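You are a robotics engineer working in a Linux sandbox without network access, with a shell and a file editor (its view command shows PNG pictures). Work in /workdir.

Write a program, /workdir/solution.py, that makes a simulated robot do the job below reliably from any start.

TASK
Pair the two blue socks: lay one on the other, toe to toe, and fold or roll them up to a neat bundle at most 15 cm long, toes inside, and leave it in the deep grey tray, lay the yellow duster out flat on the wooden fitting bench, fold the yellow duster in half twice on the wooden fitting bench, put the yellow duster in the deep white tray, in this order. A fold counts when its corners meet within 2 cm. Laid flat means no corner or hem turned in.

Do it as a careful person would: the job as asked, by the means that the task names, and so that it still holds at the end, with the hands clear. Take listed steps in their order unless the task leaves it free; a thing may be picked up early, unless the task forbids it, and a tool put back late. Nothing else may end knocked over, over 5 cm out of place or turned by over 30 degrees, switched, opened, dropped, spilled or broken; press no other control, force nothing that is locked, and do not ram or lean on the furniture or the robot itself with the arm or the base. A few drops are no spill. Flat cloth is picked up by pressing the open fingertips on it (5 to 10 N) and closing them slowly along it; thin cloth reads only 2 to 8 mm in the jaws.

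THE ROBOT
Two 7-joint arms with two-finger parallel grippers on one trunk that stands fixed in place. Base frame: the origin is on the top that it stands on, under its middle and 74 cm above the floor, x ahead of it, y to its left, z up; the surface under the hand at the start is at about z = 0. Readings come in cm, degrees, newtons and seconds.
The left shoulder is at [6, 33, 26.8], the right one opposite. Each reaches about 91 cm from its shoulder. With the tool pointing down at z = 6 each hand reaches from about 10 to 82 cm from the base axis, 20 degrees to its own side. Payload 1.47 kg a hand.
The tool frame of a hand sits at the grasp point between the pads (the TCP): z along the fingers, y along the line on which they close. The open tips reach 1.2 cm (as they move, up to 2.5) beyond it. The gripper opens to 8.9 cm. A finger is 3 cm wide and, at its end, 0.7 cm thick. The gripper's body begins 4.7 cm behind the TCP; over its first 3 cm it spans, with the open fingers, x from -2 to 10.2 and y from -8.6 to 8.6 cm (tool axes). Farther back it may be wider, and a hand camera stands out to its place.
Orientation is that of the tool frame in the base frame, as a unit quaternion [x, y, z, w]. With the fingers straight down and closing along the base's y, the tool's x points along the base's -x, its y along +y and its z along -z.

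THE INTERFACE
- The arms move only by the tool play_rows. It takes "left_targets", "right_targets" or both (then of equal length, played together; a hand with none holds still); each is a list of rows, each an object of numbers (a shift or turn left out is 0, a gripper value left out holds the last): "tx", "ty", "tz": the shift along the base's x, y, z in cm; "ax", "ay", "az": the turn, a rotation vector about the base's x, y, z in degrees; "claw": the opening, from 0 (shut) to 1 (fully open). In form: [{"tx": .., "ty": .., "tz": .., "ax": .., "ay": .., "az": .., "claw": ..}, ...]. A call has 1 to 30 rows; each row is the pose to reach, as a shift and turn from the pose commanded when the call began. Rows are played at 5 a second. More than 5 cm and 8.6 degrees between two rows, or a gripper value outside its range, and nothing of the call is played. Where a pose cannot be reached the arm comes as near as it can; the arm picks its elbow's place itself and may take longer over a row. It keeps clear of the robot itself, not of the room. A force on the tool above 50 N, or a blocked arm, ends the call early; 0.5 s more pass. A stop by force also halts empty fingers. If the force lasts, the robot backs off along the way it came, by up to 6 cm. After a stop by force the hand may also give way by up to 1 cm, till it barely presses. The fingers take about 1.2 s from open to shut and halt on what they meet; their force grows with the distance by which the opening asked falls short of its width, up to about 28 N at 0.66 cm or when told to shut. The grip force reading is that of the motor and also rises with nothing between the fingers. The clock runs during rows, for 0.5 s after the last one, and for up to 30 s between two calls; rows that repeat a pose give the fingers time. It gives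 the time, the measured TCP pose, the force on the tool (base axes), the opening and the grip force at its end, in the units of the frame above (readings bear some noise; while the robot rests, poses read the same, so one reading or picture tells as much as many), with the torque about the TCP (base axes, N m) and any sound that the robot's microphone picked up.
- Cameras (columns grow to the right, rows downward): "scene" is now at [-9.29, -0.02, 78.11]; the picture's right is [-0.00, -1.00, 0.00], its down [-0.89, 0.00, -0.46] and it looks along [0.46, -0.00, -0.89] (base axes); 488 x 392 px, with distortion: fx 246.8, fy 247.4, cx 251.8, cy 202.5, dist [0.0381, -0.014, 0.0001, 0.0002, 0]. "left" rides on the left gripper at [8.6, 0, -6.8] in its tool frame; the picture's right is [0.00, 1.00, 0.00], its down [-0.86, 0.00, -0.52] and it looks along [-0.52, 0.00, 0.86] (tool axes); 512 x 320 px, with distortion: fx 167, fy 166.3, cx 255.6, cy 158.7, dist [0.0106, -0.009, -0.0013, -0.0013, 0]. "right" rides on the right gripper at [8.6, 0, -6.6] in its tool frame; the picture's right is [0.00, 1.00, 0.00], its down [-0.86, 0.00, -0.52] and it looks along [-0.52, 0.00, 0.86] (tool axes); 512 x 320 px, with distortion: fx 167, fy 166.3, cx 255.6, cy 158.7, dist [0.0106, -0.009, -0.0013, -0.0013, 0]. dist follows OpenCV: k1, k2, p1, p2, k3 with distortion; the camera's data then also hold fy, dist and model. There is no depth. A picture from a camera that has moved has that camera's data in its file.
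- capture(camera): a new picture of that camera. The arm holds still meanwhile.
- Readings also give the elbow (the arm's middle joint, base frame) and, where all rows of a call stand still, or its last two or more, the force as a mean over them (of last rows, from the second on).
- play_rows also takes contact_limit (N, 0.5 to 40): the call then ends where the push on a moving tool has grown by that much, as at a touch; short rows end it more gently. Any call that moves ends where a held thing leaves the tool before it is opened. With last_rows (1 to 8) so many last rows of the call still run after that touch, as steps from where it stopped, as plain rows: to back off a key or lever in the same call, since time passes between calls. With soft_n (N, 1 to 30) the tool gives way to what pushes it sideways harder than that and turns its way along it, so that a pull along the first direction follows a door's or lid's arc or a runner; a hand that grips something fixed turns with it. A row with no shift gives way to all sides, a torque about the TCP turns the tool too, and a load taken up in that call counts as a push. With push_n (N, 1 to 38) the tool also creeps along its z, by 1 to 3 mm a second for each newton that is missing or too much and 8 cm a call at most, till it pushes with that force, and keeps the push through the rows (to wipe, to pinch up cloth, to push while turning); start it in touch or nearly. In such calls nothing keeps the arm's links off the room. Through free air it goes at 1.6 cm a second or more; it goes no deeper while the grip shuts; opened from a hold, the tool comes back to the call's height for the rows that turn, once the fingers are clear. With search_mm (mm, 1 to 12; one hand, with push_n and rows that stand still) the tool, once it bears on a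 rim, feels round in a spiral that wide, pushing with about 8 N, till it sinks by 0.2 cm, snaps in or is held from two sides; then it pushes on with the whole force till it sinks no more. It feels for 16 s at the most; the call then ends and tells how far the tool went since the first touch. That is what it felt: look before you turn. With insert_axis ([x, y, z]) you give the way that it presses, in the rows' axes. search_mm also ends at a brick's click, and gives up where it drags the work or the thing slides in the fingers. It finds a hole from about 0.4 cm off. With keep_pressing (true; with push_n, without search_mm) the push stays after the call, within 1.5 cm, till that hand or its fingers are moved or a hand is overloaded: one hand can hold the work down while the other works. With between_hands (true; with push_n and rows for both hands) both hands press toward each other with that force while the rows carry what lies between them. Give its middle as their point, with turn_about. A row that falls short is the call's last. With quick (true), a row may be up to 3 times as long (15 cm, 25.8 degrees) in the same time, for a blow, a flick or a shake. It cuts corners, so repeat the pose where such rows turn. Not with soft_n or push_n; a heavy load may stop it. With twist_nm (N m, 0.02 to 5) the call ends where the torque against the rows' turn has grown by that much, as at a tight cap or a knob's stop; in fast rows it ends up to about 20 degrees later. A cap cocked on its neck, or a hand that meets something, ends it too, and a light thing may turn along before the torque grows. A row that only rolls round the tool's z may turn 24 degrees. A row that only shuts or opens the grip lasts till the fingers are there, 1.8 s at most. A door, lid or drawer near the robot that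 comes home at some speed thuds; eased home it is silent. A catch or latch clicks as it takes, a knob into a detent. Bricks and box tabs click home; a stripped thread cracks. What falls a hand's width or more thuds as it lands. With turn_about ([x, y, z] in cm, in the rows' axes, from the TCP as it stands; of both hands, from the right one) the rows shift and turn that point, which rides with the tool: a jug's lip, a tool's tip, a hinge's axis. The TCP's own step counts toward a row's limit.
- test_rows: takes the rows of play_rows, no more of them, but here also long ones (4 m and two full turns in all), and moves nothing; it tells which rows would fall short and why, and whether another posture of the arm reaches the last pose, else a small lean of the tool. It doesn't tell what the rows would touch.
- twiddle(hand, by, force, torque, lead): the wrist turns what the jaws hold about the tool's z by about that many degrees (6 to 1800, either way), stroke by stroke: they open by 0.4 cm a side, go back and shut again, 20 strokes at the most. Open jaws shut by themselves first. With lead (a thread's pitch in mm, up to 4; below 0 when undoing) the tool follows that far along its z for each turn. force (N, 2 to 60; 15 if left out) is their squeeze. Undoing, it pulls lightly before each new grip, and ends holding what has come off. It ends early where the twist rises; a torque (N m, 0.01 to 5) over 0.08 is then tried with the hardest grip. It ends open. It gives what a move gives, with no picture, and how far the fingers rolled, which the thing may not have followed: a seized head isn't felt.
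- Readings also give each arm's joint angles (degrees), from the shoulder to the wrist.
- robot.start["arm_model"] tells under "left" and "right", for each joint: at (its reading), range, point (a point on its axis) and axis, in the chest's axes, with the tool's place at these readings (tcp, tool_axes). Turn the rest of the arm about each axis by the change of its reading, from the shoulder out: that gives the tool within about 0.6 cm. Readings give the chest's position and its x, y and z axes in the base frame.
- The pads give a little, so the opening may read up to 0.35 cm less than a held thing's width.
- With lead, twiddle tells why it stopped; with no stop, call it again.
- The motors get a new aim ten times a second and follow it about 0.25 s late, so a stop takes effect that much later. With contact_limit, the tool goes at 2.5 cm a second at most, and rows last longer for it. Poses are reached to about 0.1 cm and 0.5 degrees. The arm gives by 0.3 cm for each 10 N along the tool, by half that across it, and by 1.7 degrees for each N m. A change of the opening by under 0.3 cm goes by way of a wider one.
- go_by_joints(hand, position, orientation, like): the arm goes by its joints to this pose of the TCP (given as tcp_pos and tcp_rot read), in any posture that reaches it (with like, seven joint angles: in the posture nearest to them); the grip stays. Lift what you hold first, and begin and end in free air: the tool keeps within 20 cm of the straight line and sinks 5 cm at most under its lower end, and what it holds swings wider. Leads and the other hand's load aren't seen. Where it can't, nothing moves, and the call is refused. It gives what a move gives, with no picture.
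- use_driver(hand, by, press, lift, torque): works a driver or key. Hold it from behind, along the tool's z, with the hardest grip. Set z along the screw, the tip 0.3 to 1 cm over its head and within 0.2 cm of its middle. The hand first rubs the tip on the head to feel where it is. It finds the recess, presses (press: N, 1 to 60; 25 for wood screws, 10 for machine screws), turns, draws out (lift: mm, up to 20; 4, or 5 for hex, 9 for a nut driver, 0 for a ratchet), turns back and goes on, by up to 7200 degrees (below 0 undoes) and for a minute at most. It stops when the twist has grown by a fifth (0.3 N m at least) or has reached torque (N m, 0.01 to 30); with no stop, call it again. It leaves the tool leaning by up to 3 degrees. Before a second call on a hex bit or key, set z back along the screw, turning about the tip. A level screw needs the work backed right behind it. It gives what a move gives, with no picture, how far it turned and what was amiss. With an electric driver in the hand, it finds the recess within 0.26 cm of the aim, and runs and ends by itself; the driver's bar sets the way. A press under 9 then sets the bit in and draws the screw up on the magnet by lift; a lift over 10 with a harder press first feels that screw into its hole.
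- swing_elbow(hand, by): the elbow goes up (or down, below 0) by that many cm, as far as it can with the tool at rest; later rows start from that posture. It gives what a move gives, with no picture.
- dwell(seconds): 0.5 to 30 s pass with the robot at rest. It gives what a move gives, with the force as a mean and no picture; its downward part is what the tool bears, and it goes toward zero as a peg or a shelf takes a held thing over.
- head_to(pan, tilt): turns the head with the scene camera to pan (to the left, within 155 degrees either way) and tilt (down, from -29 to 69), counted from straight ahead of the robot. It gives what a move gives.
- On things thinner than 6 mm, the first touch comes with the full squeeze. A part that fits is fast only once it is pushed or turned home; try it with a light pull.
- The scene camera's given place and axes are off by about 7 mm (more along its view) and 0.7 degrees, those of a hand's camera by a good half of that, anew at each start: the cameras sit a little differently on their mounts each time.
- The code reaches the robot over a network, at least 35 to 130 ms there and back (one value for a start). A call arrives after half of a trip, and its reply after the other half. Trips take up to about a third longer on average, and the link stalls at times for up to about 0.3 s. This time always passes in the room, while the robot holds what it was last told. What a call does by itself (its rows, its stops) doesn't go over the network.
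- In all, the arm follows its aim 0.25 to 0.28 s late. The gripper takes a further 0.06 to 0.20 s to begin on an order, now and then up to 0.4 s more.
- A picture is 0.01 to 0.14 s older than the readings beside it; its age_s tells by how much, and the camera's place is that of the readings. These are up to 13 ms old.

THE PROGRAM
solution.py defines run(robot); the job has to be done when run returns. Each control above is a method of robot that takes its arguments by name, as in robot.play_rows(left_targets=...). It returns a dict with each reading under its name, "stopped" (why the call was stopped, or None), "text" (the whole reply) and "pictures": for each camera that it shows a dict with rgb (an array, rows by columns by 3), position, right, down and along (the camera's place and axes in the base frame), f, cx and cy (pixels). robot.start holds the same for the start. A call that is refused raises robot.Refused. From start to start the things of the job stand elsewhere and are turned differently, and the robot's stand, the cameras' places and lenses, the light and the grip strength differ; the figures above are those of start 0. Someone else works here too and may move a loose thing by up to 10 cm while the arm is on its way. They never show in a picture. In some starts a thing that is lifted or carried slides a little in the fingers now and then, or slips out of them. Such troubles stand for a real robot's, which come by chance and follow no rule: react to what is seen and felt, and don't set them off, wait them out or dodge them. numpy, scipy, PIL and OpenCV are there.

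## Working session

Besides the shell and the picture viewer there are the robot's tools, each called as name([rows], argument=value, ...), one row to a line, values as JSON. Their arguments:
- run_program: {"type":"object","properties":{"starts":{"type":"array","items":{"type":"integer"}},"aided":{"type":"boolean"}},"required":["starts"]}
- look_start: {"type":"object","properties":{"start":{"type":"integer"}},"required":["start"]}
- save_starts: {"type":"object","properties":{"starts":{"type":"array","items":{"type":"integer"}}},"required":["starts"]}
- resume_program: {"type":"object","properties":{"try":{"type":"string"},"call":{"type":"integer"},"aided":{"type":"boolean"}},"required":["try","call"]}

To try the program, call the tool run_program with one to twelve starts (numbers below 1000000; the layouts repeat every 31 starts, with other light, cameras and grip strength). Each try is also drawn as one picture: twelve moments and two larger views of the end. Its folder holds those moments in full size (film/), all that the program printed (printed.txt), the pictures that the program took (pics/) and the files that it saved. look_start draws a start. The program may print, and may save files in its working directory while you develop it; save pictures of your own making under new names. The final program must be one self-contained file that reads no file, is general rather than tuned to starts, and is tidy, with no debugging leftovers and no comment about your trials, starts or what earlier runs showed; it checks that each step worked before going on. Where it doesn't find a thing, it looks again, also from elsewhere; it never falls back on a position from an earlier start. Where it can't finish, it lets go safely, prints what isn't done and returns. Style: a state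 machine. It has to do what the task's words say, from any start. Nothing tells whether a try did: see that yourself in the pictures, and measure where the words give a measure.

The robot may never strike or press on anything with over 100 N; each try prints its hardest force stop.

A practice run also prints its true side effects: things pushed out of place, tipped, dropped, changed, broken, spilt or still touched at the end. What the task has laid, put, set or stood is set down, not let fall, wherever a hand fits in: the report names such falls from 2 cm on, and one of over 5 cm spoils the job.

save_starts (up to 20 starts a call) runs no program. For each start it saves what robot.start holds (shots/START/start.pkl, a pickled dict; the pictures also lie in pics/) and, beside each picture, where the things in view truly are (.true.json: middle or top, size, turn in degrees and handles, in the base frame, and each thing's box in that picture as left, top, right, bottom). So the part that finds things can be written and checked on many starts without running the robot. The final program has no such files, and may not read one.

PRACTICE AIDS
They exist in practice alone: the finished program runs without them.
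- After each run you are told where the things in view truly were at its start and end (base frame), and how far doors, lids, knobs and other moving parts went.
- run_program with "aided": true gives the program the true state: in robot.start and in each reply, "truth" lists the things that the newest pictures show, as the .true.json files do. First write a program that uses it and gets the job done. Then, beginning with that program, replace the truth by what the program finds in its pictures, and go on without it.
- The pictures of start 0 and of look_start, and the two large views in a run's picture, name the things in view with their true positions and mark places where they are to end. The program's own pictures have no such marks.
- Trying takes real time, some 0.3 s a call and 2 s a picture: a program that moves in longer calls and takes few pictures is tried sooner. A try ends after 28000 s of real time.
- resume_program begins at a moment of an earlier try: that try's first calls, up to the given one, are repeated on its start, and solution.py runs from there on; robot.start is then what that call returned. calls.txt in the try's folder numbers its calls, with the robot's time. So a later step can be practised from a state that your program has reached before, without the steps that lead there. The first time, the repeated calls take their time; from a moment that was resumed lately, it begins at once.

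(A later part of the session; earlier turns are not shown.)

```bash
cd /workdir; cat src/d_plans.py
```

```text
# --------------------------------------------------------------------------------------------
# Plans for the duster
# --------------------------------------------------------------------------------------------

SIDE = 30.0                 # room to allow for the laid-out duster
RUN_UP = 5.0                # how far its hem is dragged when it is laid
HANG = 30.0                 # height at which it is held up
CORNER_JAWS = 4.0           # opening for a pinch at a corner
OVERHANG = 0.5              # how far outside a hem the outer finger starts
SIDE_IN = 1.2               # how far from the hem beside it a corner is pinched
SKEW = 1.15                 # by which the first fold is laid askew, since the outer layer needs more length in the second
RIM_ROOM = 0.5              # how far the gripper is to stay from a tray's walls


@dataclass
class Flap:
    """How layers of cloth are taken by their edge and let go again."""
    bite: float             # from the edge to the finger that presses on them
    top: float              # the most that they may stand over the bench
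    press: float            # how far they are pressed down
    thickness: float        # in the shut jaws
    short: float = 0.0      # how far short of the edge's place the jaws stop
    height: float = 2.0     # of the fingertips when they let go
    lean: float = 0.0       # of the fingers then, back toward the crease
    jaws: float = 4.0       # the opening that lets go
    overhang: float = OVERHANG
    sink: float = 0.35
    pace: float = 0.5
    aside: float = 0.0

    @property
    def opening(self):
        return self.bite + self.overhang

    def grip(self, hand, edge, inward, side):
        return unwound(hand, Pose(edge + inward * (self.bite - self.overhang) / 2, 0.0, heading(inward) + side))


FLAT = Flap(bite=4.5, top=1.0, press=0.3, thickness=0.6, short=4.25, height=1.8, jaws=4.5, sink=0.3)
HALVED = Flap(bite=6.5, top=1.5, press=0.45, thickness=1.1, short=7.0, height=2.4, sink=0.3, aside=-1.0, pace=0.4)
QUARTERED = Flap(bite=5.0, top=4.0, press=0.4, thickness=1.4, height=1.8, overhang=1.5, sink=0.2)
TOES = Flap(bite=4.0, top=1.8, press=0.3, thickness=0.6, short=4.0, height=2.0, lean=30.0, sink=0.3)
HEELS = Flap(bite=5.5, top=3.0, press=0.35, thickness=1.0, short=3.5, height=3.0, lean=20.0)
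BUNDLE = Flap(bite=8.0, top=4.0, press=0.5, thickness=1.8, height=2.2, sink=0.5)


def corner_grip(corner, toward, turn_side):
    """The pinch at a corner that closes across the hem which leads most nearly toward a heading."""
    hem = max((turned(corner.inward, a) for a in (-45, 45)), key=lambda leg: leg @ toward)
    close = np.sqrt(2) * corner.inward - hem
    return Pose(corner.xy + close * (CORNER_JAWS / 2 - OVERHANG) + hem * SIDE_IN, 0.0, heading(hem * turn_side))


def path_score(room, hand, grip, path):
    """How well one arm can pinch and then follow a path: zero at best."""
    return 3 * min(room.margin(hand, grip, alone=True) - 1.0, 0.0) + room.ease_of({hand: grip}, {hand: path})


def upright_margin(room, hand, xy, axis):
    """The margin for pinching at points with the camera one way or the other along an axis."""
    return np.max([room.margin(hand, unwound(hand, Pose(xy, 0.0, heading(axis * side)))) for side in (-1, 1)], axis=0)


def carry_margin(room, hand, xy, z, axis):
    """The same for carrying, where the hand may lean at a small cost."""
    leans = [room.leaning(hand, unwound(hand, Pose(xy, z, heading(axis * side)))) for side in (-1, 1)]
    return np.max([np.minimum(margin, 1.0) - norm(lean) / 60 for lean, margin in leans], axis=0)


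def pair_score(room, stages):
    """How well both arms can take the poses of a two-handed move. The first poses are pinches."""
    scores = []
    for number, poses in enumerate(stages):
        if number == 0:
            scores += [3 * np.minimum(room.margin(hand, pose), 1.0) - 3 for hand, pose in poses.items()]
        else:
            leans = {hand: room.leaning(hand, pose) for hand, pose in poses.items()}
            scores += [3 * np.minimum(margin, 0.0) - norm(lean) / 30 for lean, margin in leans.values()]
            poses = {hand: replace(pose, lean=leans[hand][0]) for hand, pose in poses.items()}
        scores.append(np.minimum(Arm("left", poses["left"]).gap(Arm("right", poses["right"])) - 3.0, 0.0))
    return np.min(np.broadcast_arrays(*scores), axis=0)


class Sites:
    """Places where both hands can lay the duster out and fold it, with a score for each."""

    def __init__(self, room, keep=500):
        x, y, angle = (v.ravel() for v in np.meshgrid(np.arange(10.0, 75.0, 2.0), np.arange(-45.0, 60.0, 2.0), np.arange(0.0, 360.0, 7.5)))
        centre, ahead = np.stack([x, y], -1), unit(angle)
        across = left_of(ahead) * np.sign(ahead[:, :1])
        use = (across[:, 1] > 0.45) & (room.free(centre) > SIDE / 2)
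        centre, ahead, across = centre[use], ahead[use], across[use]
        rim = [(a, b) for a in np.linspace(-SIDE / 2 - RUN_UP / 2, SIDE / 2, 7) for b in np.linspace(-SIDE / 2, SIDE / 2, 7)]
        clear = np.min([room.free(centre + ahead * a + across * b) for a, b in rim], axis=0)
        use = clear > 1.0
        centre, ahead, across, clear = centre[use], ahead[use], across[use], clear[use]

        def both(margin, along, *z):
            return np.min([margin(room, hand, centre + ahead * along + across * SIGN[hand] * (SIDE / 2 - SIDE_IN), *z, across)
                           for hand in HANDS], axis=0)

        pinch = [both(upright_margin, end * (SIDE / 2 - 1.5)) for end in (1, -1)]
        reach = [both(carry_margin, end * (SIDE / 2 - 2.0), 1.0) for end in (1, -1)]
        lay = np.minimum(both(carry_margin, -SIDE / 2 - RUN_UP, HANG), reach[0])
        fold = np.maximum(np.minimum(pinch[0], reach[1]), np.minimum(pinch[1], reach[0]))
        score = (3 * lay + 3 * np.minimum(fold, 1.0) + np.clip(pinch, -3.0, 2.5).sum(axis=0) / 2
                 + 0.7 * np.minimum(clear, 6.0) + 2 * across[:, 1])
        best = np.concatenate([np.nonzero(way)[0][np.argsort(-score[way])[:keep // 2]] for way in (ahead[:, 0] > 0, ahead[:, 0] <= 0)])
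        self.centre, self.ahead, self.across = centre[best], ahead[best], across[best]
        self.score = score[best] - score.max(initial=-np.inf)


@dataclass
class Spread:
    """How to take the duster by two corners and lay it out."""
    grips: dict
    turns: dict
    centre: np.ndarray
    ahead: np.ndarray
    across: np.ndarray
    height: float = HANG    # at which it is carried there

    def held(self, along, z, gap):
        return {hand: Pose(self.centre + self.ahead * along + self.across * SIGN[hand] * gap / 2, z, self.turns[hand]) for hand in HANDS}

    def hanging(self, gap):
        return self.held(-SIDE / 2 - RUN_UP, HANG, gap)

    def carry(self, grips):
        """The paths from the pinches to where the duster hangs."""
        hem = grips["left"].xy - grips["right"].xy
        gap, swing = norm(hem) - 1.0, wrap(heading(self.across) - heading(hem))
        hang, paths = self.hanging(gap), {hand: [] for hand in HANDS}
        for share, z in ((0.0, 3.0), (0.4, min(self.height, HANG - 5.0)), (0.7, self.height), (1.0, self.height), (1.0, HANG)):
            poses = {hand: grips[hand].toward(hang[hand], share) for hand in HANDS}
            middle = (poses["left"].xy + poses["right"].xy) / 2
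            for hand in HANDS:
                paths[hand].append(Pose(middle + unit(heading(hem) + share * swing) * SIGN[hand] * gap / 2, z, poses[hand].turn))
        return paths

    def lay(self, gap):
        """The paths that trail the hanging duster onto the bench."""
        start, end = -SIDE / 2 - RUN_UP, SIDE / 2 - 1.5
        steps = ((start + 3.0, HANG - 4.5), (end - 17.0, 17.0), (end - 3.0, 3.5), (end, 0.9))
        return {hand: [self.held(along, z, gap)[hand] for along, z in steps] for hand in HANDS}

    def ease(self, room):
        carry, lay, taut = self.carry(self.grips), self.lay(SIDE - 3.0), self.hanging(SIDE - 1.0)
        return room.ease_of(self.grips, {hand: [*carry[hand], taut[hand], *lay[hand]] for hand in HANDS}) - (HANG - self.height) / 10


def spreads(room, sites, corners):
    """The most promising ways to lay the duster out by the corner for each hand, each as its rough
    score, the part of it that does not depend on the arms' reach, and the plan."""
    hem = direction(corners["left"].xy - corners["right"].xy)
    swing = wrap(heading(sites.across) - heading(hem))
    body = np.sign(cross(hem, corners["left"].inward + corners["right"].inward))
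    flipped = body * cross(sites.across, sites.ahead) > 0
    for sides in ((-1, -1), (1, -1), (1, 1), (-1, 1)):
        grips = {hand: unwound(hand, corner_grip(corners[hand], -SIGN[hand] * hem, side)) for hand, side in zip(HANDS, sides)}
        pinch = pair_score(room, [grips])
        if pinch < -4:
            continue
        turns = {hand: wrap(heading(sites.across), grips[hand].turn + swing, 180.0) for hand in HANDS}
        ways = Spread(grips, turns, sites.centre, sites.ahead, sites.across)
        hang = ways.hanging(norm(grips["left"].xy - grips["right"].xy) - 1.0)
        halfway = {hand: replace(grips[hand].toward(hang[hand], 0.4), z=CLEAR) for hand in HANDS}
        merit = (pinch + sites.score + 10 * corners["left"].quality() * corners["right"].quality()
                 - 4.0 * flipped - np.abs(swing) / 90 - norm(hang["left"].xy - grips["left"].xy) / 60)
        score = merit + 2 * pair_score(room, [grips, halfway, hang, ways.held(SIDE / 2 - 1.5, 1.0, SIDE - 2 * SIDE_IN)])
        for i in np.argsort(-score)[:4]:
            yield score[i], merit[i], Spread(grips, {hand: turns[hand][i] for hand in HANDS}, sites.centre[i], sites.ahead[i], sites.across[i])


def plan_spread(room, sites, corners):
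    """The best way to lay the duster out by two corners that seem to share a hem; None if there is none."""
    ways = []
    for left, right in permutations([corner for corner in corners if corner.quality() > 0.2], 2):
        hem = left.xy - right.xy
        skew = max(abs(wrap(heading(left.inward) - heading(-hem))), abs(wrap(heading(right.inward) - heading(hem))))
        same_side = cross(hem, left.inward) * cross(hem, right.inward) > 0
        if 19 < norm(hem) < 33 and direction(hem)[1] > 0.1 and same_side and skew < 100:
            ways += spreads(room, sites, {"left": left, "right": right})
    plans = []
    for _, merit, plan in sorted(ways, key=lambda way: -way[0])[:8]:
        for height in (HANG, 22.0, 15.0):
            ease = replace(plan, height=height).ease(room)
            if ease > -3.5 and merit > -9.0:
                plans.append((merit + 2 * ease, replace(plan, height=height)))
                break
    return best(plans)[1] if plans else None


def fold_path(grip, goal, end_height, end_lean=0.0):
    """The arc along which a pinched hem is carried over to a goal."""
    way = goal - grip.xy
    return [Pose(grip.xy + way * share, max(rise * norm(way), end_height + lift), grip.turn,
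                 grip.lean * (1 - share) - direction(way) * end_lean * share)
            for share, rise, lift in ((0.03, 0.0, 1.5), (0.25, 0.28, 0.0), (0.5, 0.38, 0.0), (0.75, 0.28, 0.0), (0.95, 0.0, 2.0), (1.0, 0.0, 0.0))]


def plan_first_fold(room, corners):
    """The best hem to carry over with both hands: the way that it goes, the grips and their goals."""
    plans = []
    for i, order in product(range(4), (1, -1)):
        source = dict(zip(HANDS, (corners[i].xy, corners[(i + 1) % 4].xy)[::order]))
        target = dict(zip(HANDS, (corners[i - 1].xy, corners[(i + 2) % 4].xy)[::order]))
        hem, over = direction(source["left"] - source["right"]), direction(sum(target[hand] - source[hand] for hand in HANDS))
        goals = {hand: target[hand] - over * FLAT.short - SIGN[hand] * hem * SIDE_IN for hand in HANDS}
        for sides in product((-90, 90), repeat=2) if hem[1] > 0.2 else ():
            grips = {hand: FLAT.grip(hand, source[hand] - SIGN[hand] * hem * SIDE_IN, over, side) for hand, side in zip(HANDS, sides)}
            paths = {hand: fold_path(grips[hand], goals[hand], FLAT.height) for hand in HANDS}
            score = pair_score(room, [grips] + [{hand: paths[hand][k] for hand in HANDS} for k in (2, -1)])
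            plans.append((score + 0.3 * hem[1], over, grips, goals))
    return best(plans)[1:]


def plan_flap(room, flap, edge, inward, place):
    """The best way to carry an edge over to a place: its score, the hand, the grip and the goal."""
    plans, goal = [], place - direction(place - edge) * flap.short
    for hand, side in product(HANDS, (-90, 90)):
        grip = flap.grip(hand, edge, inward, side)
        rims = room.off_rims(replace(grip, lean=inward * 8.0), flap.opening)
        score = path_score(room, hand, grip, fold_path(grip, goal, flap.height, flap.lean)) + 10 * min(rims - RIM_ROOM, 0.0)
        plans.append((score - abs(Arm(hand, grip).roll) / 300, hand, grip, goal))
    return best(plans)


def plan_drag(room, corner):
    """The best way to pull the duster along by a corner, so that it opens and comes to lie where
    both hands reach it: its score, the hand, the pinch and the pose at which the pull ends."""
    ends = Grid((40.0, 10.0), 48.0, 4.0).points.reshape(-1, 2)
    ends = ends[(room.free(ends) > 5.0) & (norm(ends - corner.xy) > 20.0)]
    length, way = norm(ends - corner.xy), direction(ends - corner.xy)
    tails = ends - 24.0 * way
    leftward = way[:, 1:] > 0
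    reach = np.minimum(upright_margin(room, "left", np.where(leftward, ends, tails), way),
                       upright_margin(room, "right", np.where(leftward, tails, ends), way))
    lying = np.min([room.free(ends - way * back) - width for back, width in ((0, 6), (8, 10), (16, 14), (24, 14))], axis=0)
    passing = np.min([room.off_obstacles(ends - way * length[:, None] * share) for share in np.linspace(0, 0.8, 9)], axis=0)
    score = (np.minimum(reach, 4.0) + 0.6 * np.minimum(lying, 0.0) + 0.3 * np.minimum(passing - 12.0, 0.0)
             - 1.5 * (way @ corner.inward) + 2 * np.abs(way[:, 1]) - np.abs(length - 38.0) / 12)
    plans = []
    for hand in HANDS:
        for leg, side in ((45, 1), (45, -1), (-45, 1), (-45, -1)):
            grip = unwound(hand, corner_grip(corner, turned(corner.inward, leg), side))
            end = Pose(ends, 1.0, grip.turn + wrap(heading(-way) - heading(corner.inward)))
            margins = [room.leaning(hand, replace(end, z=z), alone=True)[1] for z in (1.0, CLEAR)]
            total = score + 8 * (min(room.margin(hand, grip, alone=True), room.off_rims(grip, CORNER_JAWS), 0.5) + np.minimum(np.min(margins, axis=0), 0.5))
            plans.append((total.max() - abs(Arm(hand, grip).roll) / 300, hand, grip, end.at(total.argmax())))
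    return best(plans)


# --------------------------------------------------------------------------------------------
# Plans for the socks and the trays
# --------------------------------------------------------------------------------------------

TOE_GRIP = (3.9, 2.7)       # back from the toe and toward the sole: the sock hangs straight from there
TOE_JAWS = 3.0
TOE_SHRINK = 0.6            # by which the pinch leaves a toe shorter
TOES_SHORT = 6.0            # how far short of the cuffs the toes are laid
TOES_ASIDE = 2.0            # and how far toward the heels' side


def hanging_path(grip, rise, place, lay):
    """Peels a sock off the bench along one heading, and lays it down along another with its held end at a place."""
    up = [(1, 4, 5), (9, 12, 15), (22, 25, 30), (32, 37, 45)]
    down = [(35, 37, 45), (35, 35.5, 45), (20, 21.5, 35), (7, 8.5, 25), (0, 1.2, 20)]
    return [Pose(start.xy + unit(way) * along, z, start.turn, unit(way) * lean)
            for start, way, steps in ((grip, rise, up), (place, lay, down)) for along, z, lean in steps]


@dataclass
class Stack:
    """How one hand lays the upper sock on the lower."""
    hand: str
    grip: Pose
    upper: Sock
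    lower: Sock

    def path(self, grip):
        upper, lower = self.upper, self.lower
        place = Pose(lower.on_foot(*TOE_GRIP) + lower.foot * TOE_SHRINK, 0.0, grip.turn + wrap(heading(lower.chord) - heading(upper.chord)))
        return hanging_path(grip, heading(upper.chord), place, heading(lower.chord))

    def cramped(self, room):
        """The socks whose toes lie too near a tray, each with the hand's lean there and the other sock."""
        ends = ((self.lower, 20.0, self.upper), (self.upper, 0.0, self.lower))
        return [(sock, lean, other) for sock, lean, other in ends if toe_room(room, sock, lean) < RIM_ROOM]


def plan_stack(room, socks):
    """The best way to lay one sock on the other."""
    plans = []
    for hand, side, (upper, lower) in product(HANDS, (-90, 90), (socks, socks[::-1])):
        plan = Stack(hand, unwound(hand, Pose(upper.on_foot(*TOE_GRIP), 0.0, heading(upper.chord) + side)), upper, lower)
        score = path_score(room, hand, plan.grip, plan.path(plan.grip)) + min(room.free(lower.shape.outline).min(), 6.0) / 2
        plans.append((score - abs(Arm(hand, plan.grip).roll) / 300, plan))
    return best(plans)[1]


def plan_lay_out(room, end, inward, sock):
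    """The best way to take a sock by an end and lay it out where it lay before: the hand, the pinch and the path."""
    plans = []
    for hand, side in product(HANDS, (-90, 90)):
        grip = unwound(hand, Pose(end + inward * 2.5, 0.0, heading(inward) + side))
        place = Pose(sock.on_foot(*TOE_GRIP), 0.0, grip.turn + wrap(heading(sock.chord) - heading(inward)))
        path = hanging_path(grip, heading(inward), place, heading(sock.chord))
        plans.append((path_score(room, hand, grip, path) + 10 * min(room.off_rims(grip, TOE_JAWS), 0.0), hand, grip, path))
    return best(plans)[1:]


def toe_room(room, sock, lean, shift=np.zeros(2)):
    """How far the gripper is from the trays when it holds a sock's toe on the bench."""
    return room.off_rims(Pose(sock.on_foot(*TOE_GRIP) + shift, 0.0, heading(sock.chord) + 90, sock.chord * lean), TOE_JAWS)


def plan_draw(room, sock, lean, other):
    """The best way to draw a sock along by its cuff till its toe has room: the hand, the pinch and the shift."""
    shifts = (np.arange(2.0, 12.0)[:, None, None] * unit(heading(sock.chord) + np.arange(-30.0, 31.0, 5.0))).reshape(-1, 2)
    outlines = sock.shape.outline[::5] + shifts[:, None]
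    score = (5 * np.minimum(toe_room(room, sock, lean, shifts - 0.5 * direction(shifts)), RIM_ROOM + 0.2) - norm(shifts) / 5
             + np.minimum(room.free(outlines).min(axis=1), 0.5) - np.abs(cross(sock.chord, shifts)) / 3
             + 2 * np.minimum(other.shape.distance(outlines).min(axis=1), 0.8))
    plans = []
    for hand in HANDS:
        xy = sock.cuff - sock.leg * 2.5
        grip = room.within_reach(hand, Pose(xy, 0.0, heading(xy - SHOULDER[hand][:2])))
        total = score + 3 * np.minimum(room.leaning(hand, grip.shifted(shifts, 1.0), alone=True)[1], 0.0) + path_score(room, hand, grip, [grip])
        plans.append((total.max(), hand, grip, shifts[total.argmax()]))
    return best(plans)[1:]


def lay_path(place, inward, hanging):
    """Lowers what hangs from the jaws and draws it back, so that it comes to lie along inward from a place."""
    return [replace(place, xy=place.xy + inward * ahead, z=place.z + up)
            for ahead, up in ((hanging - 1.0, max(hanging + 2.0, 8.0)), (hanging - 1.5, hanging - 1.5), (0.4 * hanging, 0.55 * hanging), (0.0, 0.0))]


def comb_path(place, inward, hanging):
    """Draws what hangs from the jaws over a tray's rim and down into it, so that all its layers trail along inward from a place."""
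    return [replace(place, xy=place.xy + inward * ahead, z=z)
            for ahead, z in ((hanging + 6.0, hanging + 2.0), (hanging + 1.0, hanging - 0.5), (hanging - 3.5, 6.0), (hanging - 6.0, 3.0), (0.0, place.z))]


def plan_place(room, hand, tray, flap, size, side, path):
    """The best way to lay something that is held by an edge square in a tray: its score, the pose
    at which it is let go, and the way that it lies from there. size is its length and width."""
    slack = np.maximum((TRAY_SIDE - size) / 2 - 2.0, 0.0)
    along, across, angle, tilt = (v.ravel() for v in np.meshgrid(*(np.linspace(-1, 1, 5) * most for most in slack),
                                                                 tray.angle + np.arange(4) * 90.0, np.arange(-20.0, 21.0, 5.0)))
    inward, turn = unit(angle), angle + side
    xy = tray.centre + inward * (along + flap.bite - (size[0] + flap.thickness) / 2)[:, None] + left_of(inward) * across[:, None]
    poses = unwound(hand, Pose(xy, flap.height, turn, unit(turn) * tilt[:, None]))
    margin = np.min([room.margin(hand, pose, alone=True) for pose in path(poses, inward, size[0] - flap.bite)], axis=0)
    rims = room.off_rims(poses.shifted(-inward * (flap.jaws - flap.thickness) / 2), flap.jaws)
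    score = (3 * np.minimum(margin - 0.5, 0.0) + 5 * np.minimum(rims - RIM_ROOM, 0.0) - np.abs(tilt) / 10 - np.hypot(along, across) / 3
             - np.abs(Arm(hand, poses).roll) / 300)
    return score.max(), poses.at(score.argmax()), inward[score.argmax()]


def plan_stow(room, flap, edge, inward, size, tray, path):
    """The best way to take something by an edge to a tray: its score, the hand, the grip and the camera's side."""
    plans = []
    for hand, side in product(HANDS, (-90, 90)):
        grip = flap.grip(hand, edge, inward, side)
        rims = room.off_rims(replace(grip, lean=inward * 12.0), flap.opening)
        score = (path_score(room, hand, grip, [grip.shifted(up=CLEAR)]) + 10 * min(rims - RIM_ROOM, 0.0)
                 + plan_place(room, hand, tray, flap, size, side, path)[0])
        plans.append((score - abs(Arm(hand, grip).roll) / 300, hand, grip, side))
    return best(plans)


def plan_lift(room, xy, opening):
    """The best hand and pinch for lifting cloth straight up from a point."""
    plans = []
    for hand in HANDS:
        grips = unwound(hand, Pose(xy, 0.0, np.arange(0.0, 360.0, 15.0)))
        score = (3 * np.minimum(room.margin(hand, grips, alone=True), 1.0) + 10 * np.minimum(room.off_rims(grips, opening), RIM_ROOM)
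                 - np.abs(Arm(hand, grips).roll) / 300)
        plans.append((score.max(), hand, grips.at(score.argmax())))
    return best(plans)[1:]


def plan_rest(room, hand, near, z):
    """The pose at a height over the clear place near a point on which a hand can best set cloth down."""
    xy = Grid(near, 60.0, 3.0).points.reshape(-1, 2)
    poses = Pose(xy, 1.0, heading(xy - SHOULDER[hand][:2]))
    margin = np.minimum(room.margin(hand, poses, alone=True), room.leaning(hand, replace(poses, z=z), alone=True)[1])
    return replace(poses.at(np.argmax(np.minimum(room.free(xy), 14.0) + 5 * np.minimum(margin, 0.5) - norm(xy - near) / 10)), z=z)
```

```bash
cd /workdir; cat src/e_job.py src/z_run.py
```

```text
# --------------------------------------------------------------------------------------------
# The job
# --------------------------------------------------------------------------------------------

PANS = (-70.0, 70.0, 0.0)
COLOUR = {"socks": is_blue, "duster": is_yellow}
EDGE = 1
BUNDLE_LENGTH = 15.0
FLAT_AREA = 780.0           # the least that the duster covers when nothing of it is turned in
PEEL_INSET, PEEL_PRESS, PEEL_HEIGHT = 2.8, 0.25, 24.0
FRESH_STARTS = 3            # how often a badly folded duster is opened again
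ATTEMPTS = {"survey": 3, "draw_sock": 5, "lay_out_sock": 4, "stack_socks": 4, "fold_toes": 3, "fold_heels": 3, "stow_socks": 4,
            "drag_duster": 14, "spread_duster": 12, "fold_in_half": 6, "fold_in_quarter": 6, "stow_duster": 6, "peel_duster": 10}
SETBACKS = 15
STEPS = ("pairing the socks", "folding the socks to a bundle", "leaving the bundle in the grey tray", "laying the duster out flat",
         "folding the duster in half", "folding it in half again", "putting it in the white tray")


class Job:
    """The state machine. Each state returns the next one. The states that act are followed by an
    inspection, which judges from a new picture how far the work has really come."""

    def __init__(self, robot):
        self.arms = Arms(robot)
        self.room = None
        self.inspection = self.survey
        self.done = 0           # how many of the steps have been seen to be done
        self.flaws = []         # what was left short of what is asked
        self.places = {}        # the box round each cloth where it is expected
        self.shapes = []        # the patches of the cloth that was looked at last
        self.sock_area = self.sock_length = None
        self.stack = None
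        self.leg = None         # direction from the socks' heels to their cuffs
        self.sites = self.spread = None
        self.corners = []       # of the duster, to take it by
        self.hem = self.side = None     # the laid-out duster's measures along its first crease and across it
        self.folds = []         # the direction in which each of its folds went
        self.second = None      # the direction in which the second is to go
        self.areas = []         # that it covered after each attempt to open it
        self.fresh_starts = 0

    # Finding things ---------------------------------------------------------------------------

    def patches(self, view, name, around, half=45.0):
        return [shape for shape in cloth_in(view, COLOUR[name], around, half=half) if self.room.bench.distance(shape.centre) < 3.0]

    def find(self, name):
        """The patches of a cloth, all of it in view of a hand's camera."""
        place = self.places[name]
        for _ in range(4):
            shapes = self.patches(self.arms.look(replace(place, size=place.size + 5.0)), name, place.centre)
            if not shapes:
                place = self.search(name)
                continue
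            outline = np.vstack([shape.outline for shape in shapes])
            place = self.places[name] = Box.around(outline)
            if all(shape.whole for shape in shapes):
                return shapes
            cut = np.vstack([shape.outline[shape.unseen] for shape in shapes])
            place = Box.around(np.vstack([outline, cut + 8.0 * direction(cut - place.centre)]))
        raise Setback(f"no clear view of the {name}")

    def search(self, name, views=()):
        """Roughly where a cloth is: from the head's pictures, else from a hand that goes over the bench."""
        bench = self.room.bench
        if not views:
            self.arms.travel({})
            views = [self.arms.scene(pan) for pan in PANS]
        tiles = (self.arms.look(Box(bench.centre + unit(bench.angle) * along, bench.angle, np.array([30.0, 50.0])))
                 for along in (45.0, -45.0, 15.0, -15.0))
        for group in chain([views], ([tile] for tile in tiles)):
            outlines = [shape.outline for view in group for shape in self.patches(view, name, bench.centre, 80.0)]
            if outlines:
                return Box.around(np.vstack(outlines))
        raise Setback(f"the {name} cannot be found")

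    def find_trays(self, views=()):
        """Looks at the places where the bench has not been seen bare until both trays are found."""
        found, grid = [], Grid(self.room.bench.centre, 80.0, 1.0)
        unseen = Room(self.room.bench).free(grid.points) > 0
        reachable = np.max([self.room.margin(hand, Pose(grid.points, 1.0, heading(grid.points - SHOULDER[hand][:2]),
                                                        direction(grid.points - SHOULDER[hand][:2]) * lean))
                            for hand in HANDS for lean in (-25.0, 0.0, 25.0)], axis=0) > 0
        for _ in range(10):
            for view in views:
                surfaces = Surfaces(view, grid, 0.0)
                unseen &= ~ndimage.binary_opening(surfaces.wood | surfaces.cloth)
            spot = grid.points.reshape(-1, 2)[(ndimage.distance_transform_edt(unseen) * np.where(reachable, 1.0, 0.3)).argmax()]
            views = [self.arms.look(Box(spot, 0.0, np.full(2, TRAY_SIDE)))]
            unseen &= norm(grid.points - spot) > 3.0
            for whiteness, tray in trays_in(views[0], self.room.bench, spot):
                if norm(tray.centre - spot) < 16.0 and all(norm(tray.centre - known.centre) > 12.0 for _, known in found):
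                    found.append((whiteness, tray))
                    unseen &= tray.distance(grid.points) > 1.0
            if len(found) >= 2:
                found.sort(key=lambda entry: entry[0])
                self.room.trays = {"grey": found[0][1], "white": found[-1][1]}
                return
        raise Setback("the trays cannot be found")

    def find_tray(self, name):
        """Looks at a tray again, which someone may have moved."""
        for _ in range(3):
            old = self.room.trays[name]
            view = self.arms.look(replace(old, size=old.size + 4.0))
            trays = [tray for whiteness, tray in trays_in(view, self.room.bench, old.centre)
                     if norm(tray.centre - old.centre) < 14.0 and whiteness * (1 if name == "white" else -1) > -1.0]
            if not trays:
                self.find_trays()
                continue
            tray = self.room.trays[name] = min(trays, key=lambda tray: norm(tray.centre - old.centre))
            if norm(tray.centre - old.centre) < 3.0:
                return tray
        raise Setback(f"no clear view of the {name} tray")

    def in_tray(self, name):
        return self.find_tray(name).distance(self.shapes[0].outline).max() < 0.8

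    # Handling ---------------------------------------------------------------------------------

    def reach_for(self, name, shape, grips, opening):
        """Brings the hands over their grips; returns the grips as corrected by a close look."""
        self.arms.travel(grips, {hand: opening for hand in grips})
        shifts = {hand: shift_since(shape, self.arms.picture(hand), COLOUR[name], grip.xy) for hand, grip in grips.items()}
        if any(shift is None for shift in shifts.values()):
            raise Setback(f"the {name} moved")
        return {hand: grip.shifted(shifts[hand]) for hand, grip in grips.items()}

    def take(self, name, shape, grips, opening, top=1.0, press=PRESS):
        grips = self.reach_for(name, shape, grips, opening)
        self.arms.pinch(grips, top, press)
        return grips

    def take_edge(self, name, flap, hand, grip, inward):
        self.arms.scoop(self.reach_for(name, self.shapes[0], {hand: grip}, flap.opening), inward, flap)

    def trail(self, hand, path):
        """Takes a pinched sock along a hanging path and lets it go."""
        for part, step in ((path[:4], 3.5), (path[4:5], 2.0), (path[5:], 2.5)):
            self.arms.glide({hand: part}, step)
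            self.arms.check_hold([hand])
        self.arms.let_go([hand], TOE_JAWS)

    def fold_over(self, name, flap, edge, inward, place):
        """Carries the layers at an edge over to a place."""
        _, hand, grip, goal = plan_flap(self.room, flap, edge, inward, place)
        self.take_edge(name, flap, hand, grip, inward)
        self.arms.glide({hand: fold_path(self.arms.pose(hand), goal, flap.height, flap.lean)}, 2.0)
        self.arms.check_hold([hand])
        self.arms.open_from(hand, inward if flap.lean > 10 else -inward, flap.jaws)
        pose = self.arms.pose(hand)
        back = -pose.axes()[2] * 4.0
        self.arms.glide({hand: [pose.shifted(back[:2], back[2]), replace(pose.shifted(back[:2], 9.0), lean=np.zeros(2))]}, 2.0)

    def stow(self, name, flap, inward, tray_name, way_in):
        """Takes a folded cloth by an edge and lays it in a tray; returns the angle by which it was turned."""
        size, tray = self.shapes[0].extent(inward), self.room.trays[tray_name]
        hanging = size[0] - flap.bite
        _, hand, grip, side = plan_stow(self.room, flap, self.shapes[0].end(-inward), inward, size, tray, way_in)
        self.take_edge(name, flap, hand, grip, inward)
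        upright = replace(self.arms.pose(hand), lean=np.zeros(2))
        self.arms.glide({hand: [upright.shifted(inward * 0.2 * up, up) for up in (2.0, max(hanging + 3.0, CLEAR))]}, 1.5)
        for _ in range(3):
            _, place, lying = plan_place(self.room, hand, tray, flap, size, side, way_in)
            path = way_in(place, lying, hanging)
            self.arms.travel({hand: replace(path[0], z=hanging + TRAY_HEIGHT + 4.0)})
            self.arms.check_hold([hand])
            if not tray_gone(self.arms.picture(hand), tray):
                self.places[name] = tray
                self.arms.glide({hand: path}, 1.2)
                self.arms.open_from(hand, lying, flap.jaws)
                self.arms.glide({hand: [self.arms.pose(hand).shifted(up=up) for up in (4.0, 10.0)]}, 2.0)
                return heading(lying) - heading(inward)
            tray = self.find_tray(tray_name)
        raise Setback(f"the {tray_name} tray is not where it was seen")

    def put_down(self):
        """Sets whatever the hands hold down on the bench, and lets go."""
        shut = [hand for hand in HANDS if self.arms.holds(hand)]
        holding = [hand for hand in shut if self.arms.width(hand) > EMPTY]
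        with suppress(Setback):
            if len(holding) == 1 and self.arms.pose(holding[0]).z > CLEAR:
                pose = self.arms.pose(holding[0])
                self.arms.travel({holding[0]: plan_rest(self.room, holding[0], pose.xy, pose.z)})
        with suppress(Setback):
            if holding:
                self.arms.feel({hand: self.room.within_reach(hand, replace(self.arms.pose(hand), z=1.5)) for hand in holding}, 0.5, 4.0)
        with suppress(Setback):
            if shut:
                self.arms.let_go(shut, 4.5)

    # States: the survey and the socks ---------------------------------------------------------

    def survey(self):
        views = [self.arms.scene(pan) for pan in PANS]
        bench = bench_in(views)
        if bench is None:
            raise Setback("the bench cannot be found")
        self.room = self.arms.room = Room(bench)
        for view in views:
            view.balance(bench)
        for hand in HANDS:
            self.arms.straighten(hand)
        self.places = {name: self.search(name, views) for name in COLOUR}
        self.find_trays(views)
        return self.inspect_socks

    def inspect_socks(self):
        self.inspection = self.inspect_socks
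        self.shapes = self.find("socks")
        singles = (self.shapes if len(self.shapes) > 1 else self.shapes[0].cut_at_notches())[:2]
        area, length = sum(shape.area for shape in self.shapes), self.shapes[0].box.size[0]
        if self.stack is None:
            self.sock_area, self.sock_length = area / 2, max(single.box.size[0] for single in singles)
        if len(self.shapes) > 1 or area > 1.25 * self.sock_area or length > self.sock_length + 3.0:
            self.done = 0
            if len(singles) < 2 or any(single.area < 0.8 * self.sock_area or single.box.size[0] < 0.85 * self.sock_length for single in singles):
                return self.lay_out_sock
            self.stack = plan_stack(self.room, [Sock(single) for single in singles])
            return self.draw_sock if self.stack.cramped(self.room) else self.stack_socks
        self.done = 1
        if length > 0.8 * self.sock_length:
            return self.fold_toes
        stowed = length < TRAY_SIDE and self.in_tray("grey")
        if length > BUNDLE_LENGTH + 2.0 and not stowed:
            return self.fold_heels
        self.done = 2
        if not stowed:
            return self.stow_socks
        if length > BUNDLE_LENGTH + 0.5:
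            self.flaws.append(f"the socks' bundle is {length:.0f} cm long")
        self.done = 3
        return self.inspect_duster

    def draw_sock(self):
        """Draws a sock's toe away from a tray, so that the hand fits in."""
        sock, lean, other = self.stack.cramped(self.room)[0]
        hand, grip, shift = plan_draw(self.room, sock, lean, other)
        grip = self.take("socks", sock.shape, {hand: grip}, TOE_JAWS)[hand]
        self.arms.glide({hand: [grip.shifted(up=1.5), grip.shifted(shift, 1.5), grip.shifted(shift, 0.8)]}, 1.2)
        self.arms.let_go([hand], TOE_JAWS + 1.0)
        return self.inspect_socks

    def lay_out_sock(self):
        """Takes a sock that lies crumpled or askew by its farthest end, and lays it out beside the other again."""
        if self.stack is None:
            raise Setback("the two socks cannot be told apart")
        distance = self.stack.lower.shape.distance
        shape = max(self.shapes, key=lambda shape: distance(shape.outline).max())
        end = shape.outline[distance(shape.outline).argmax()]
        inward = direction(shape.points[norm(shape.points - end) < 7.0].mean(axis=0) - end)
        hand, grip, path = plan_lay_out(self.room, end, inward, self.stack.upper)
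        self.take("socks", shape, {hand: grip}, TOE_JAWS, 2.5)
        self.places["socks"] = Box.around(np.vstack([self.stack.upper.shape.outline, self.stack.lower.shape.outline]))
        self.trail(hand, path)
        return self.inspect_socks

    def stack_socks(self):
        plan = self.stack
        grip = self.take("socks", plan.upper.shape, {plan.hand: plan.grip}, TOE_JAWS)[plan.hand]
        self.leg = plan.lower.leg
        self.trail(plan.hand, plan.path(grip))
        self.places["socks"] = plan.lower.shape.box
        return self.inspect_socks

    def fold_toes(self):
        pair = Sock(self.shapes[0], self.leg)
        self.leg = pair.leg
        place = pair.cuff - pair.leg * TOES_SHORT + left_of(pair.leg) * pair.heel_side * TOES_ASIDE
        self.fold_over("socks", TOES, pair.toe, direction(place - pair.toe), place)
        self.places["socks"] = Box((pair.bend + pair.cuff) / 2, heading(pair.leg), np.array([24.0, 12.0]))
        return self.inspect_socks

    def fold_heels(self):
        shape = self.shapes[0]
        leg = self.leg = unit(wrap(shape.box.angle, heading(self.leg), 180.0))
        self.fold_over("socks", HEELS, shape.end(-leg), leg, shape.end(leg))
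        return self.inspect_socks

    def stow_socks(self):
        self.leg = turned(self.leg, self.stow("socks", BUNDLE, self.leg, "grey", lay_path))
        return self.inspect_socks

    # States: the duster -----------------------------------------------------------------------

    def inspect_duster(self):
        self.inspection = self.inspect_duster
        self.shapes = self.find("duster")
        shape = self.shapes[0]
        self.corners = square_corners(shape)
        if self.corners and shape.area > FLAT_AREA and shape.box.size[1] > 0.9 * shape.box.size[0]:
            self.done, self.folds, self.areas = 4, [], []
            return self.fold_in_half
        stowed = shape.area < TRAY_SIDE ** 2 and self.in_tray("white") if len(self.folds) == 2 else False
        if len(self.folds) == 2 and self.fold_counts(shape, 1):
            self.folds.pop()
        if self.folds and (self.fold_counts(shape, len(self.folds)) or self.accept(shape)):
            self.done = 4 + len(self.folds) + stowed
            return None if stowed else self.stow_duster if len(self.folds) == 2 else self.fold_in_quarter
        self.done = 3
        self.corners = shape.corners()
        self.areas.append(shape.area)
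        stuck = len(self.areas) > 2 and max(self.areas[-2:]) < 1.08 * self.areas[-3]
        if self.folds or stuck or self.room.trays["white"].distance(shape.centre) < 0:
            return self.peel_duster
        self.sites = self.sites or Sites(self.room)
        self.spread = plan_spread(self.room, self.sites, self.corners)
        return self.spread_duster if self.spread else self.drag_duster

    def fold_counts(self, shape, folds):
        """Whether the duster's outline is that of so many good folds."""
        over = unit(wrap(shape.box.angle, heading(self.folds[0]), 90.0))
        expected = np.array([self.side / 2 + 0.4, self.hem / folds + 0.5 * folds])
        return np.abs(shape.extent(over) - expected).max() < 1.3 and shape.area > 0.88 * shape.box.size.prod()

    def accept(self, shape):
        """When no fresh start is left, a fold that is out is noted and kept."""
        if self.fresh_starts < FRESH_STARTS or shape.area > 1.3 * self.hem * self.side / 2 ** len(self.folds):
            return False
        self.flaws.append("the duster's corners may be more than 2 cm apart")
        return True

    def peel_duster(self):
        """Opens a doubled duster: lifts its top layer alone, from a little inside a corner."""
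        shape = self.shapes[0]
        corners = [corner for corner in self.corners if all((corner.xy - shape.centre) @ over > 0 for over in self.folds)] or self.corners
        self.fresh_starts += bool(self.folds)
        self.folds, self.areas = [], []
        self.pull([replace(corner, xy=corner.xy + corner.inward * PEEL_INSET) for corner in corners], 4.0, PEEL_PRESS, PEEL_HEIGHT)
        return self.inspect_duster

    def drag_duster(self):
        """Pulls the duster along by a corner, which opens it and shows its other corners."""
        self.pull(self.corners, 2.0, PRESS, 6.0)
        return self.inspect_duster

    def pull(self, corners, top, press, height):
        plans = [(plan_drag(self.room, corner), corner) for corner in corners]
        _, hand, grip, end = best((score + 8 * corner.quality() - 8 * (corner.quality() < 0.02), *plan) for (score, *plan), corner in plans)
        grip = self.take("duster", self.shapes[0], {hand: grip}, CORNER_JAWS, top, press)[hand]
        length, way = norm(end.xy - grip.xy), direction(end.xy - grip.xy)
        self.places["duster"] = Box(end.xy - 14.0 * way, heading(way), np.array([34.0, 26.0]))
        pull = [replace(end, xy=grip.xy + way * along, z=height) for along in (10.0, max(length - 0.8 * height, 11.0))]
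        self.arms.glide({hand: [grip.shifted(up=height / 2), *pull, end]}, 3.5)
        self.arms.let_go([hand], CORNER_JAWS + 0.5)

    def spread_duster(self):
        """Holds the duster up by two corners, draws its hem taut and trails it onto the bench."""
        plan = self.spread
        grips = self.take("duster", self.shapes[0], plan.grips, CORNER_JAWS, 1.5)
        self.places["duster"] = Box(plan.centre, heading(plan.ahead), np.full(2, SIDE))
        self.arms.glide(plan.carry(grips), 3.5)
        self.arms.check_hold(HANDS)
        self.arms.feel({hand: self.room.within_reach(hand, pose) for hand, pose in plan.hanging(SIDE + 4.0).items()}, 0.2, 2.5)
        gap = norm(self.arms.pose("left").xy - self.arms.pose("right").xy) - 0.4
        self.arms.glide({hand: [pose] for hand, pose in plan.hanging(gap).items()}, 2.5)
        self.arms.glide(plan.lay(gap), 2.5)
        self.arms.let_go(HANDS, CORNER_JAWS + 0.5)
        return self.inspect_duster

    def fold_in_half(self):
        shape = self.shapes[0]
        over, grips, goals = plan_first_fold(self.room, self.corners)
        hem = direction(grips["left"].xy - grips["right"].xy)
        self.hem, self.side = shape.extent(hem)
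        half = self.places["duster"] = Box(shape.centre + over * self.side / 4, heading(hem), np.array([self.hem, self.side / 2]))
        _, self.second = best((plan_flap(self.room, HALVED, half.centre - way * self.hem / 2, way, half.centre + way * self.hem / 2)[0], way)
                              for way in (hem, -hem))
        self.arms.scoop(self.reach_for("duster", shape, grips, FLAT.opening), over, FLAT)
        self.folds = [over]
        paths = {hand: fold_path(self.arms.pose(hand), goals[hand] + SKEW * self.second, FLAT.height) for hand in HANDS}
        self.arms.glide({hand: [pose.shifted(-0.3 * SIGN[hand] * hem) for pose in path[:-1]] + path[-1:] for hand, path in paths.items()}, 2.5)
        self.arms.let_go(HANDS, FLAT.jaws)
        return self.inspect_duster

    def fold_in_quarter(self):
        shape = self.shapes[0]
        over, aside = unit(wrap(shape.box.angle, heading(self.second), 180.0)), self.folds[0] * HALVED.aside
        self.folds.append(over)
        self.fold_over("duster", HALVED, shape.end(-over) + aside, over, shape.end(over) + aside)
        self.places["duster"] = Box(shape.centre + 7.0 * over, shape.box.angle, np.full(2, SIDE / 2))
        return self.inspect_duster

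    def stow_duster(self):
        """Carries the duster by its second crease, which holds all its layers together."""
        inward = unit(wrap(self.shapes[0].box.angle, heading(self.folds[EDGE]), 90.0))
        swing = self.stow("duster", QUARTERED, inward, "white", comb_path)
        self.folds = [turned(over, swing) for over in self.folds]
        return self.inspect_duster


def run(robot):
    job = Job(robot)
    state, attempts, setbacks = job.survey, Counter(), []
    while state:
        name = state.__name__
        attempts[name] += 1
        if attempts[name] > ATTEMPTS.get(name, np.inf) or len(setbacks) > SETBACKS:
            print(f"Giving up at {name}." + (f" Last setback: {setbacks[-1]}." if setbacks else ""))
            break
        try:
            state = state()
        except (Setback, ValueError) as setback:
            setbacks.append(setback)
            job.put_down()
            state = job.inspection
    undone = [*STEPS[job.done:], *dict.fromkeys(job.flaws)]
    print("Not done: " + "; ".join(undone) + "." if undone else "The job is done.")
```

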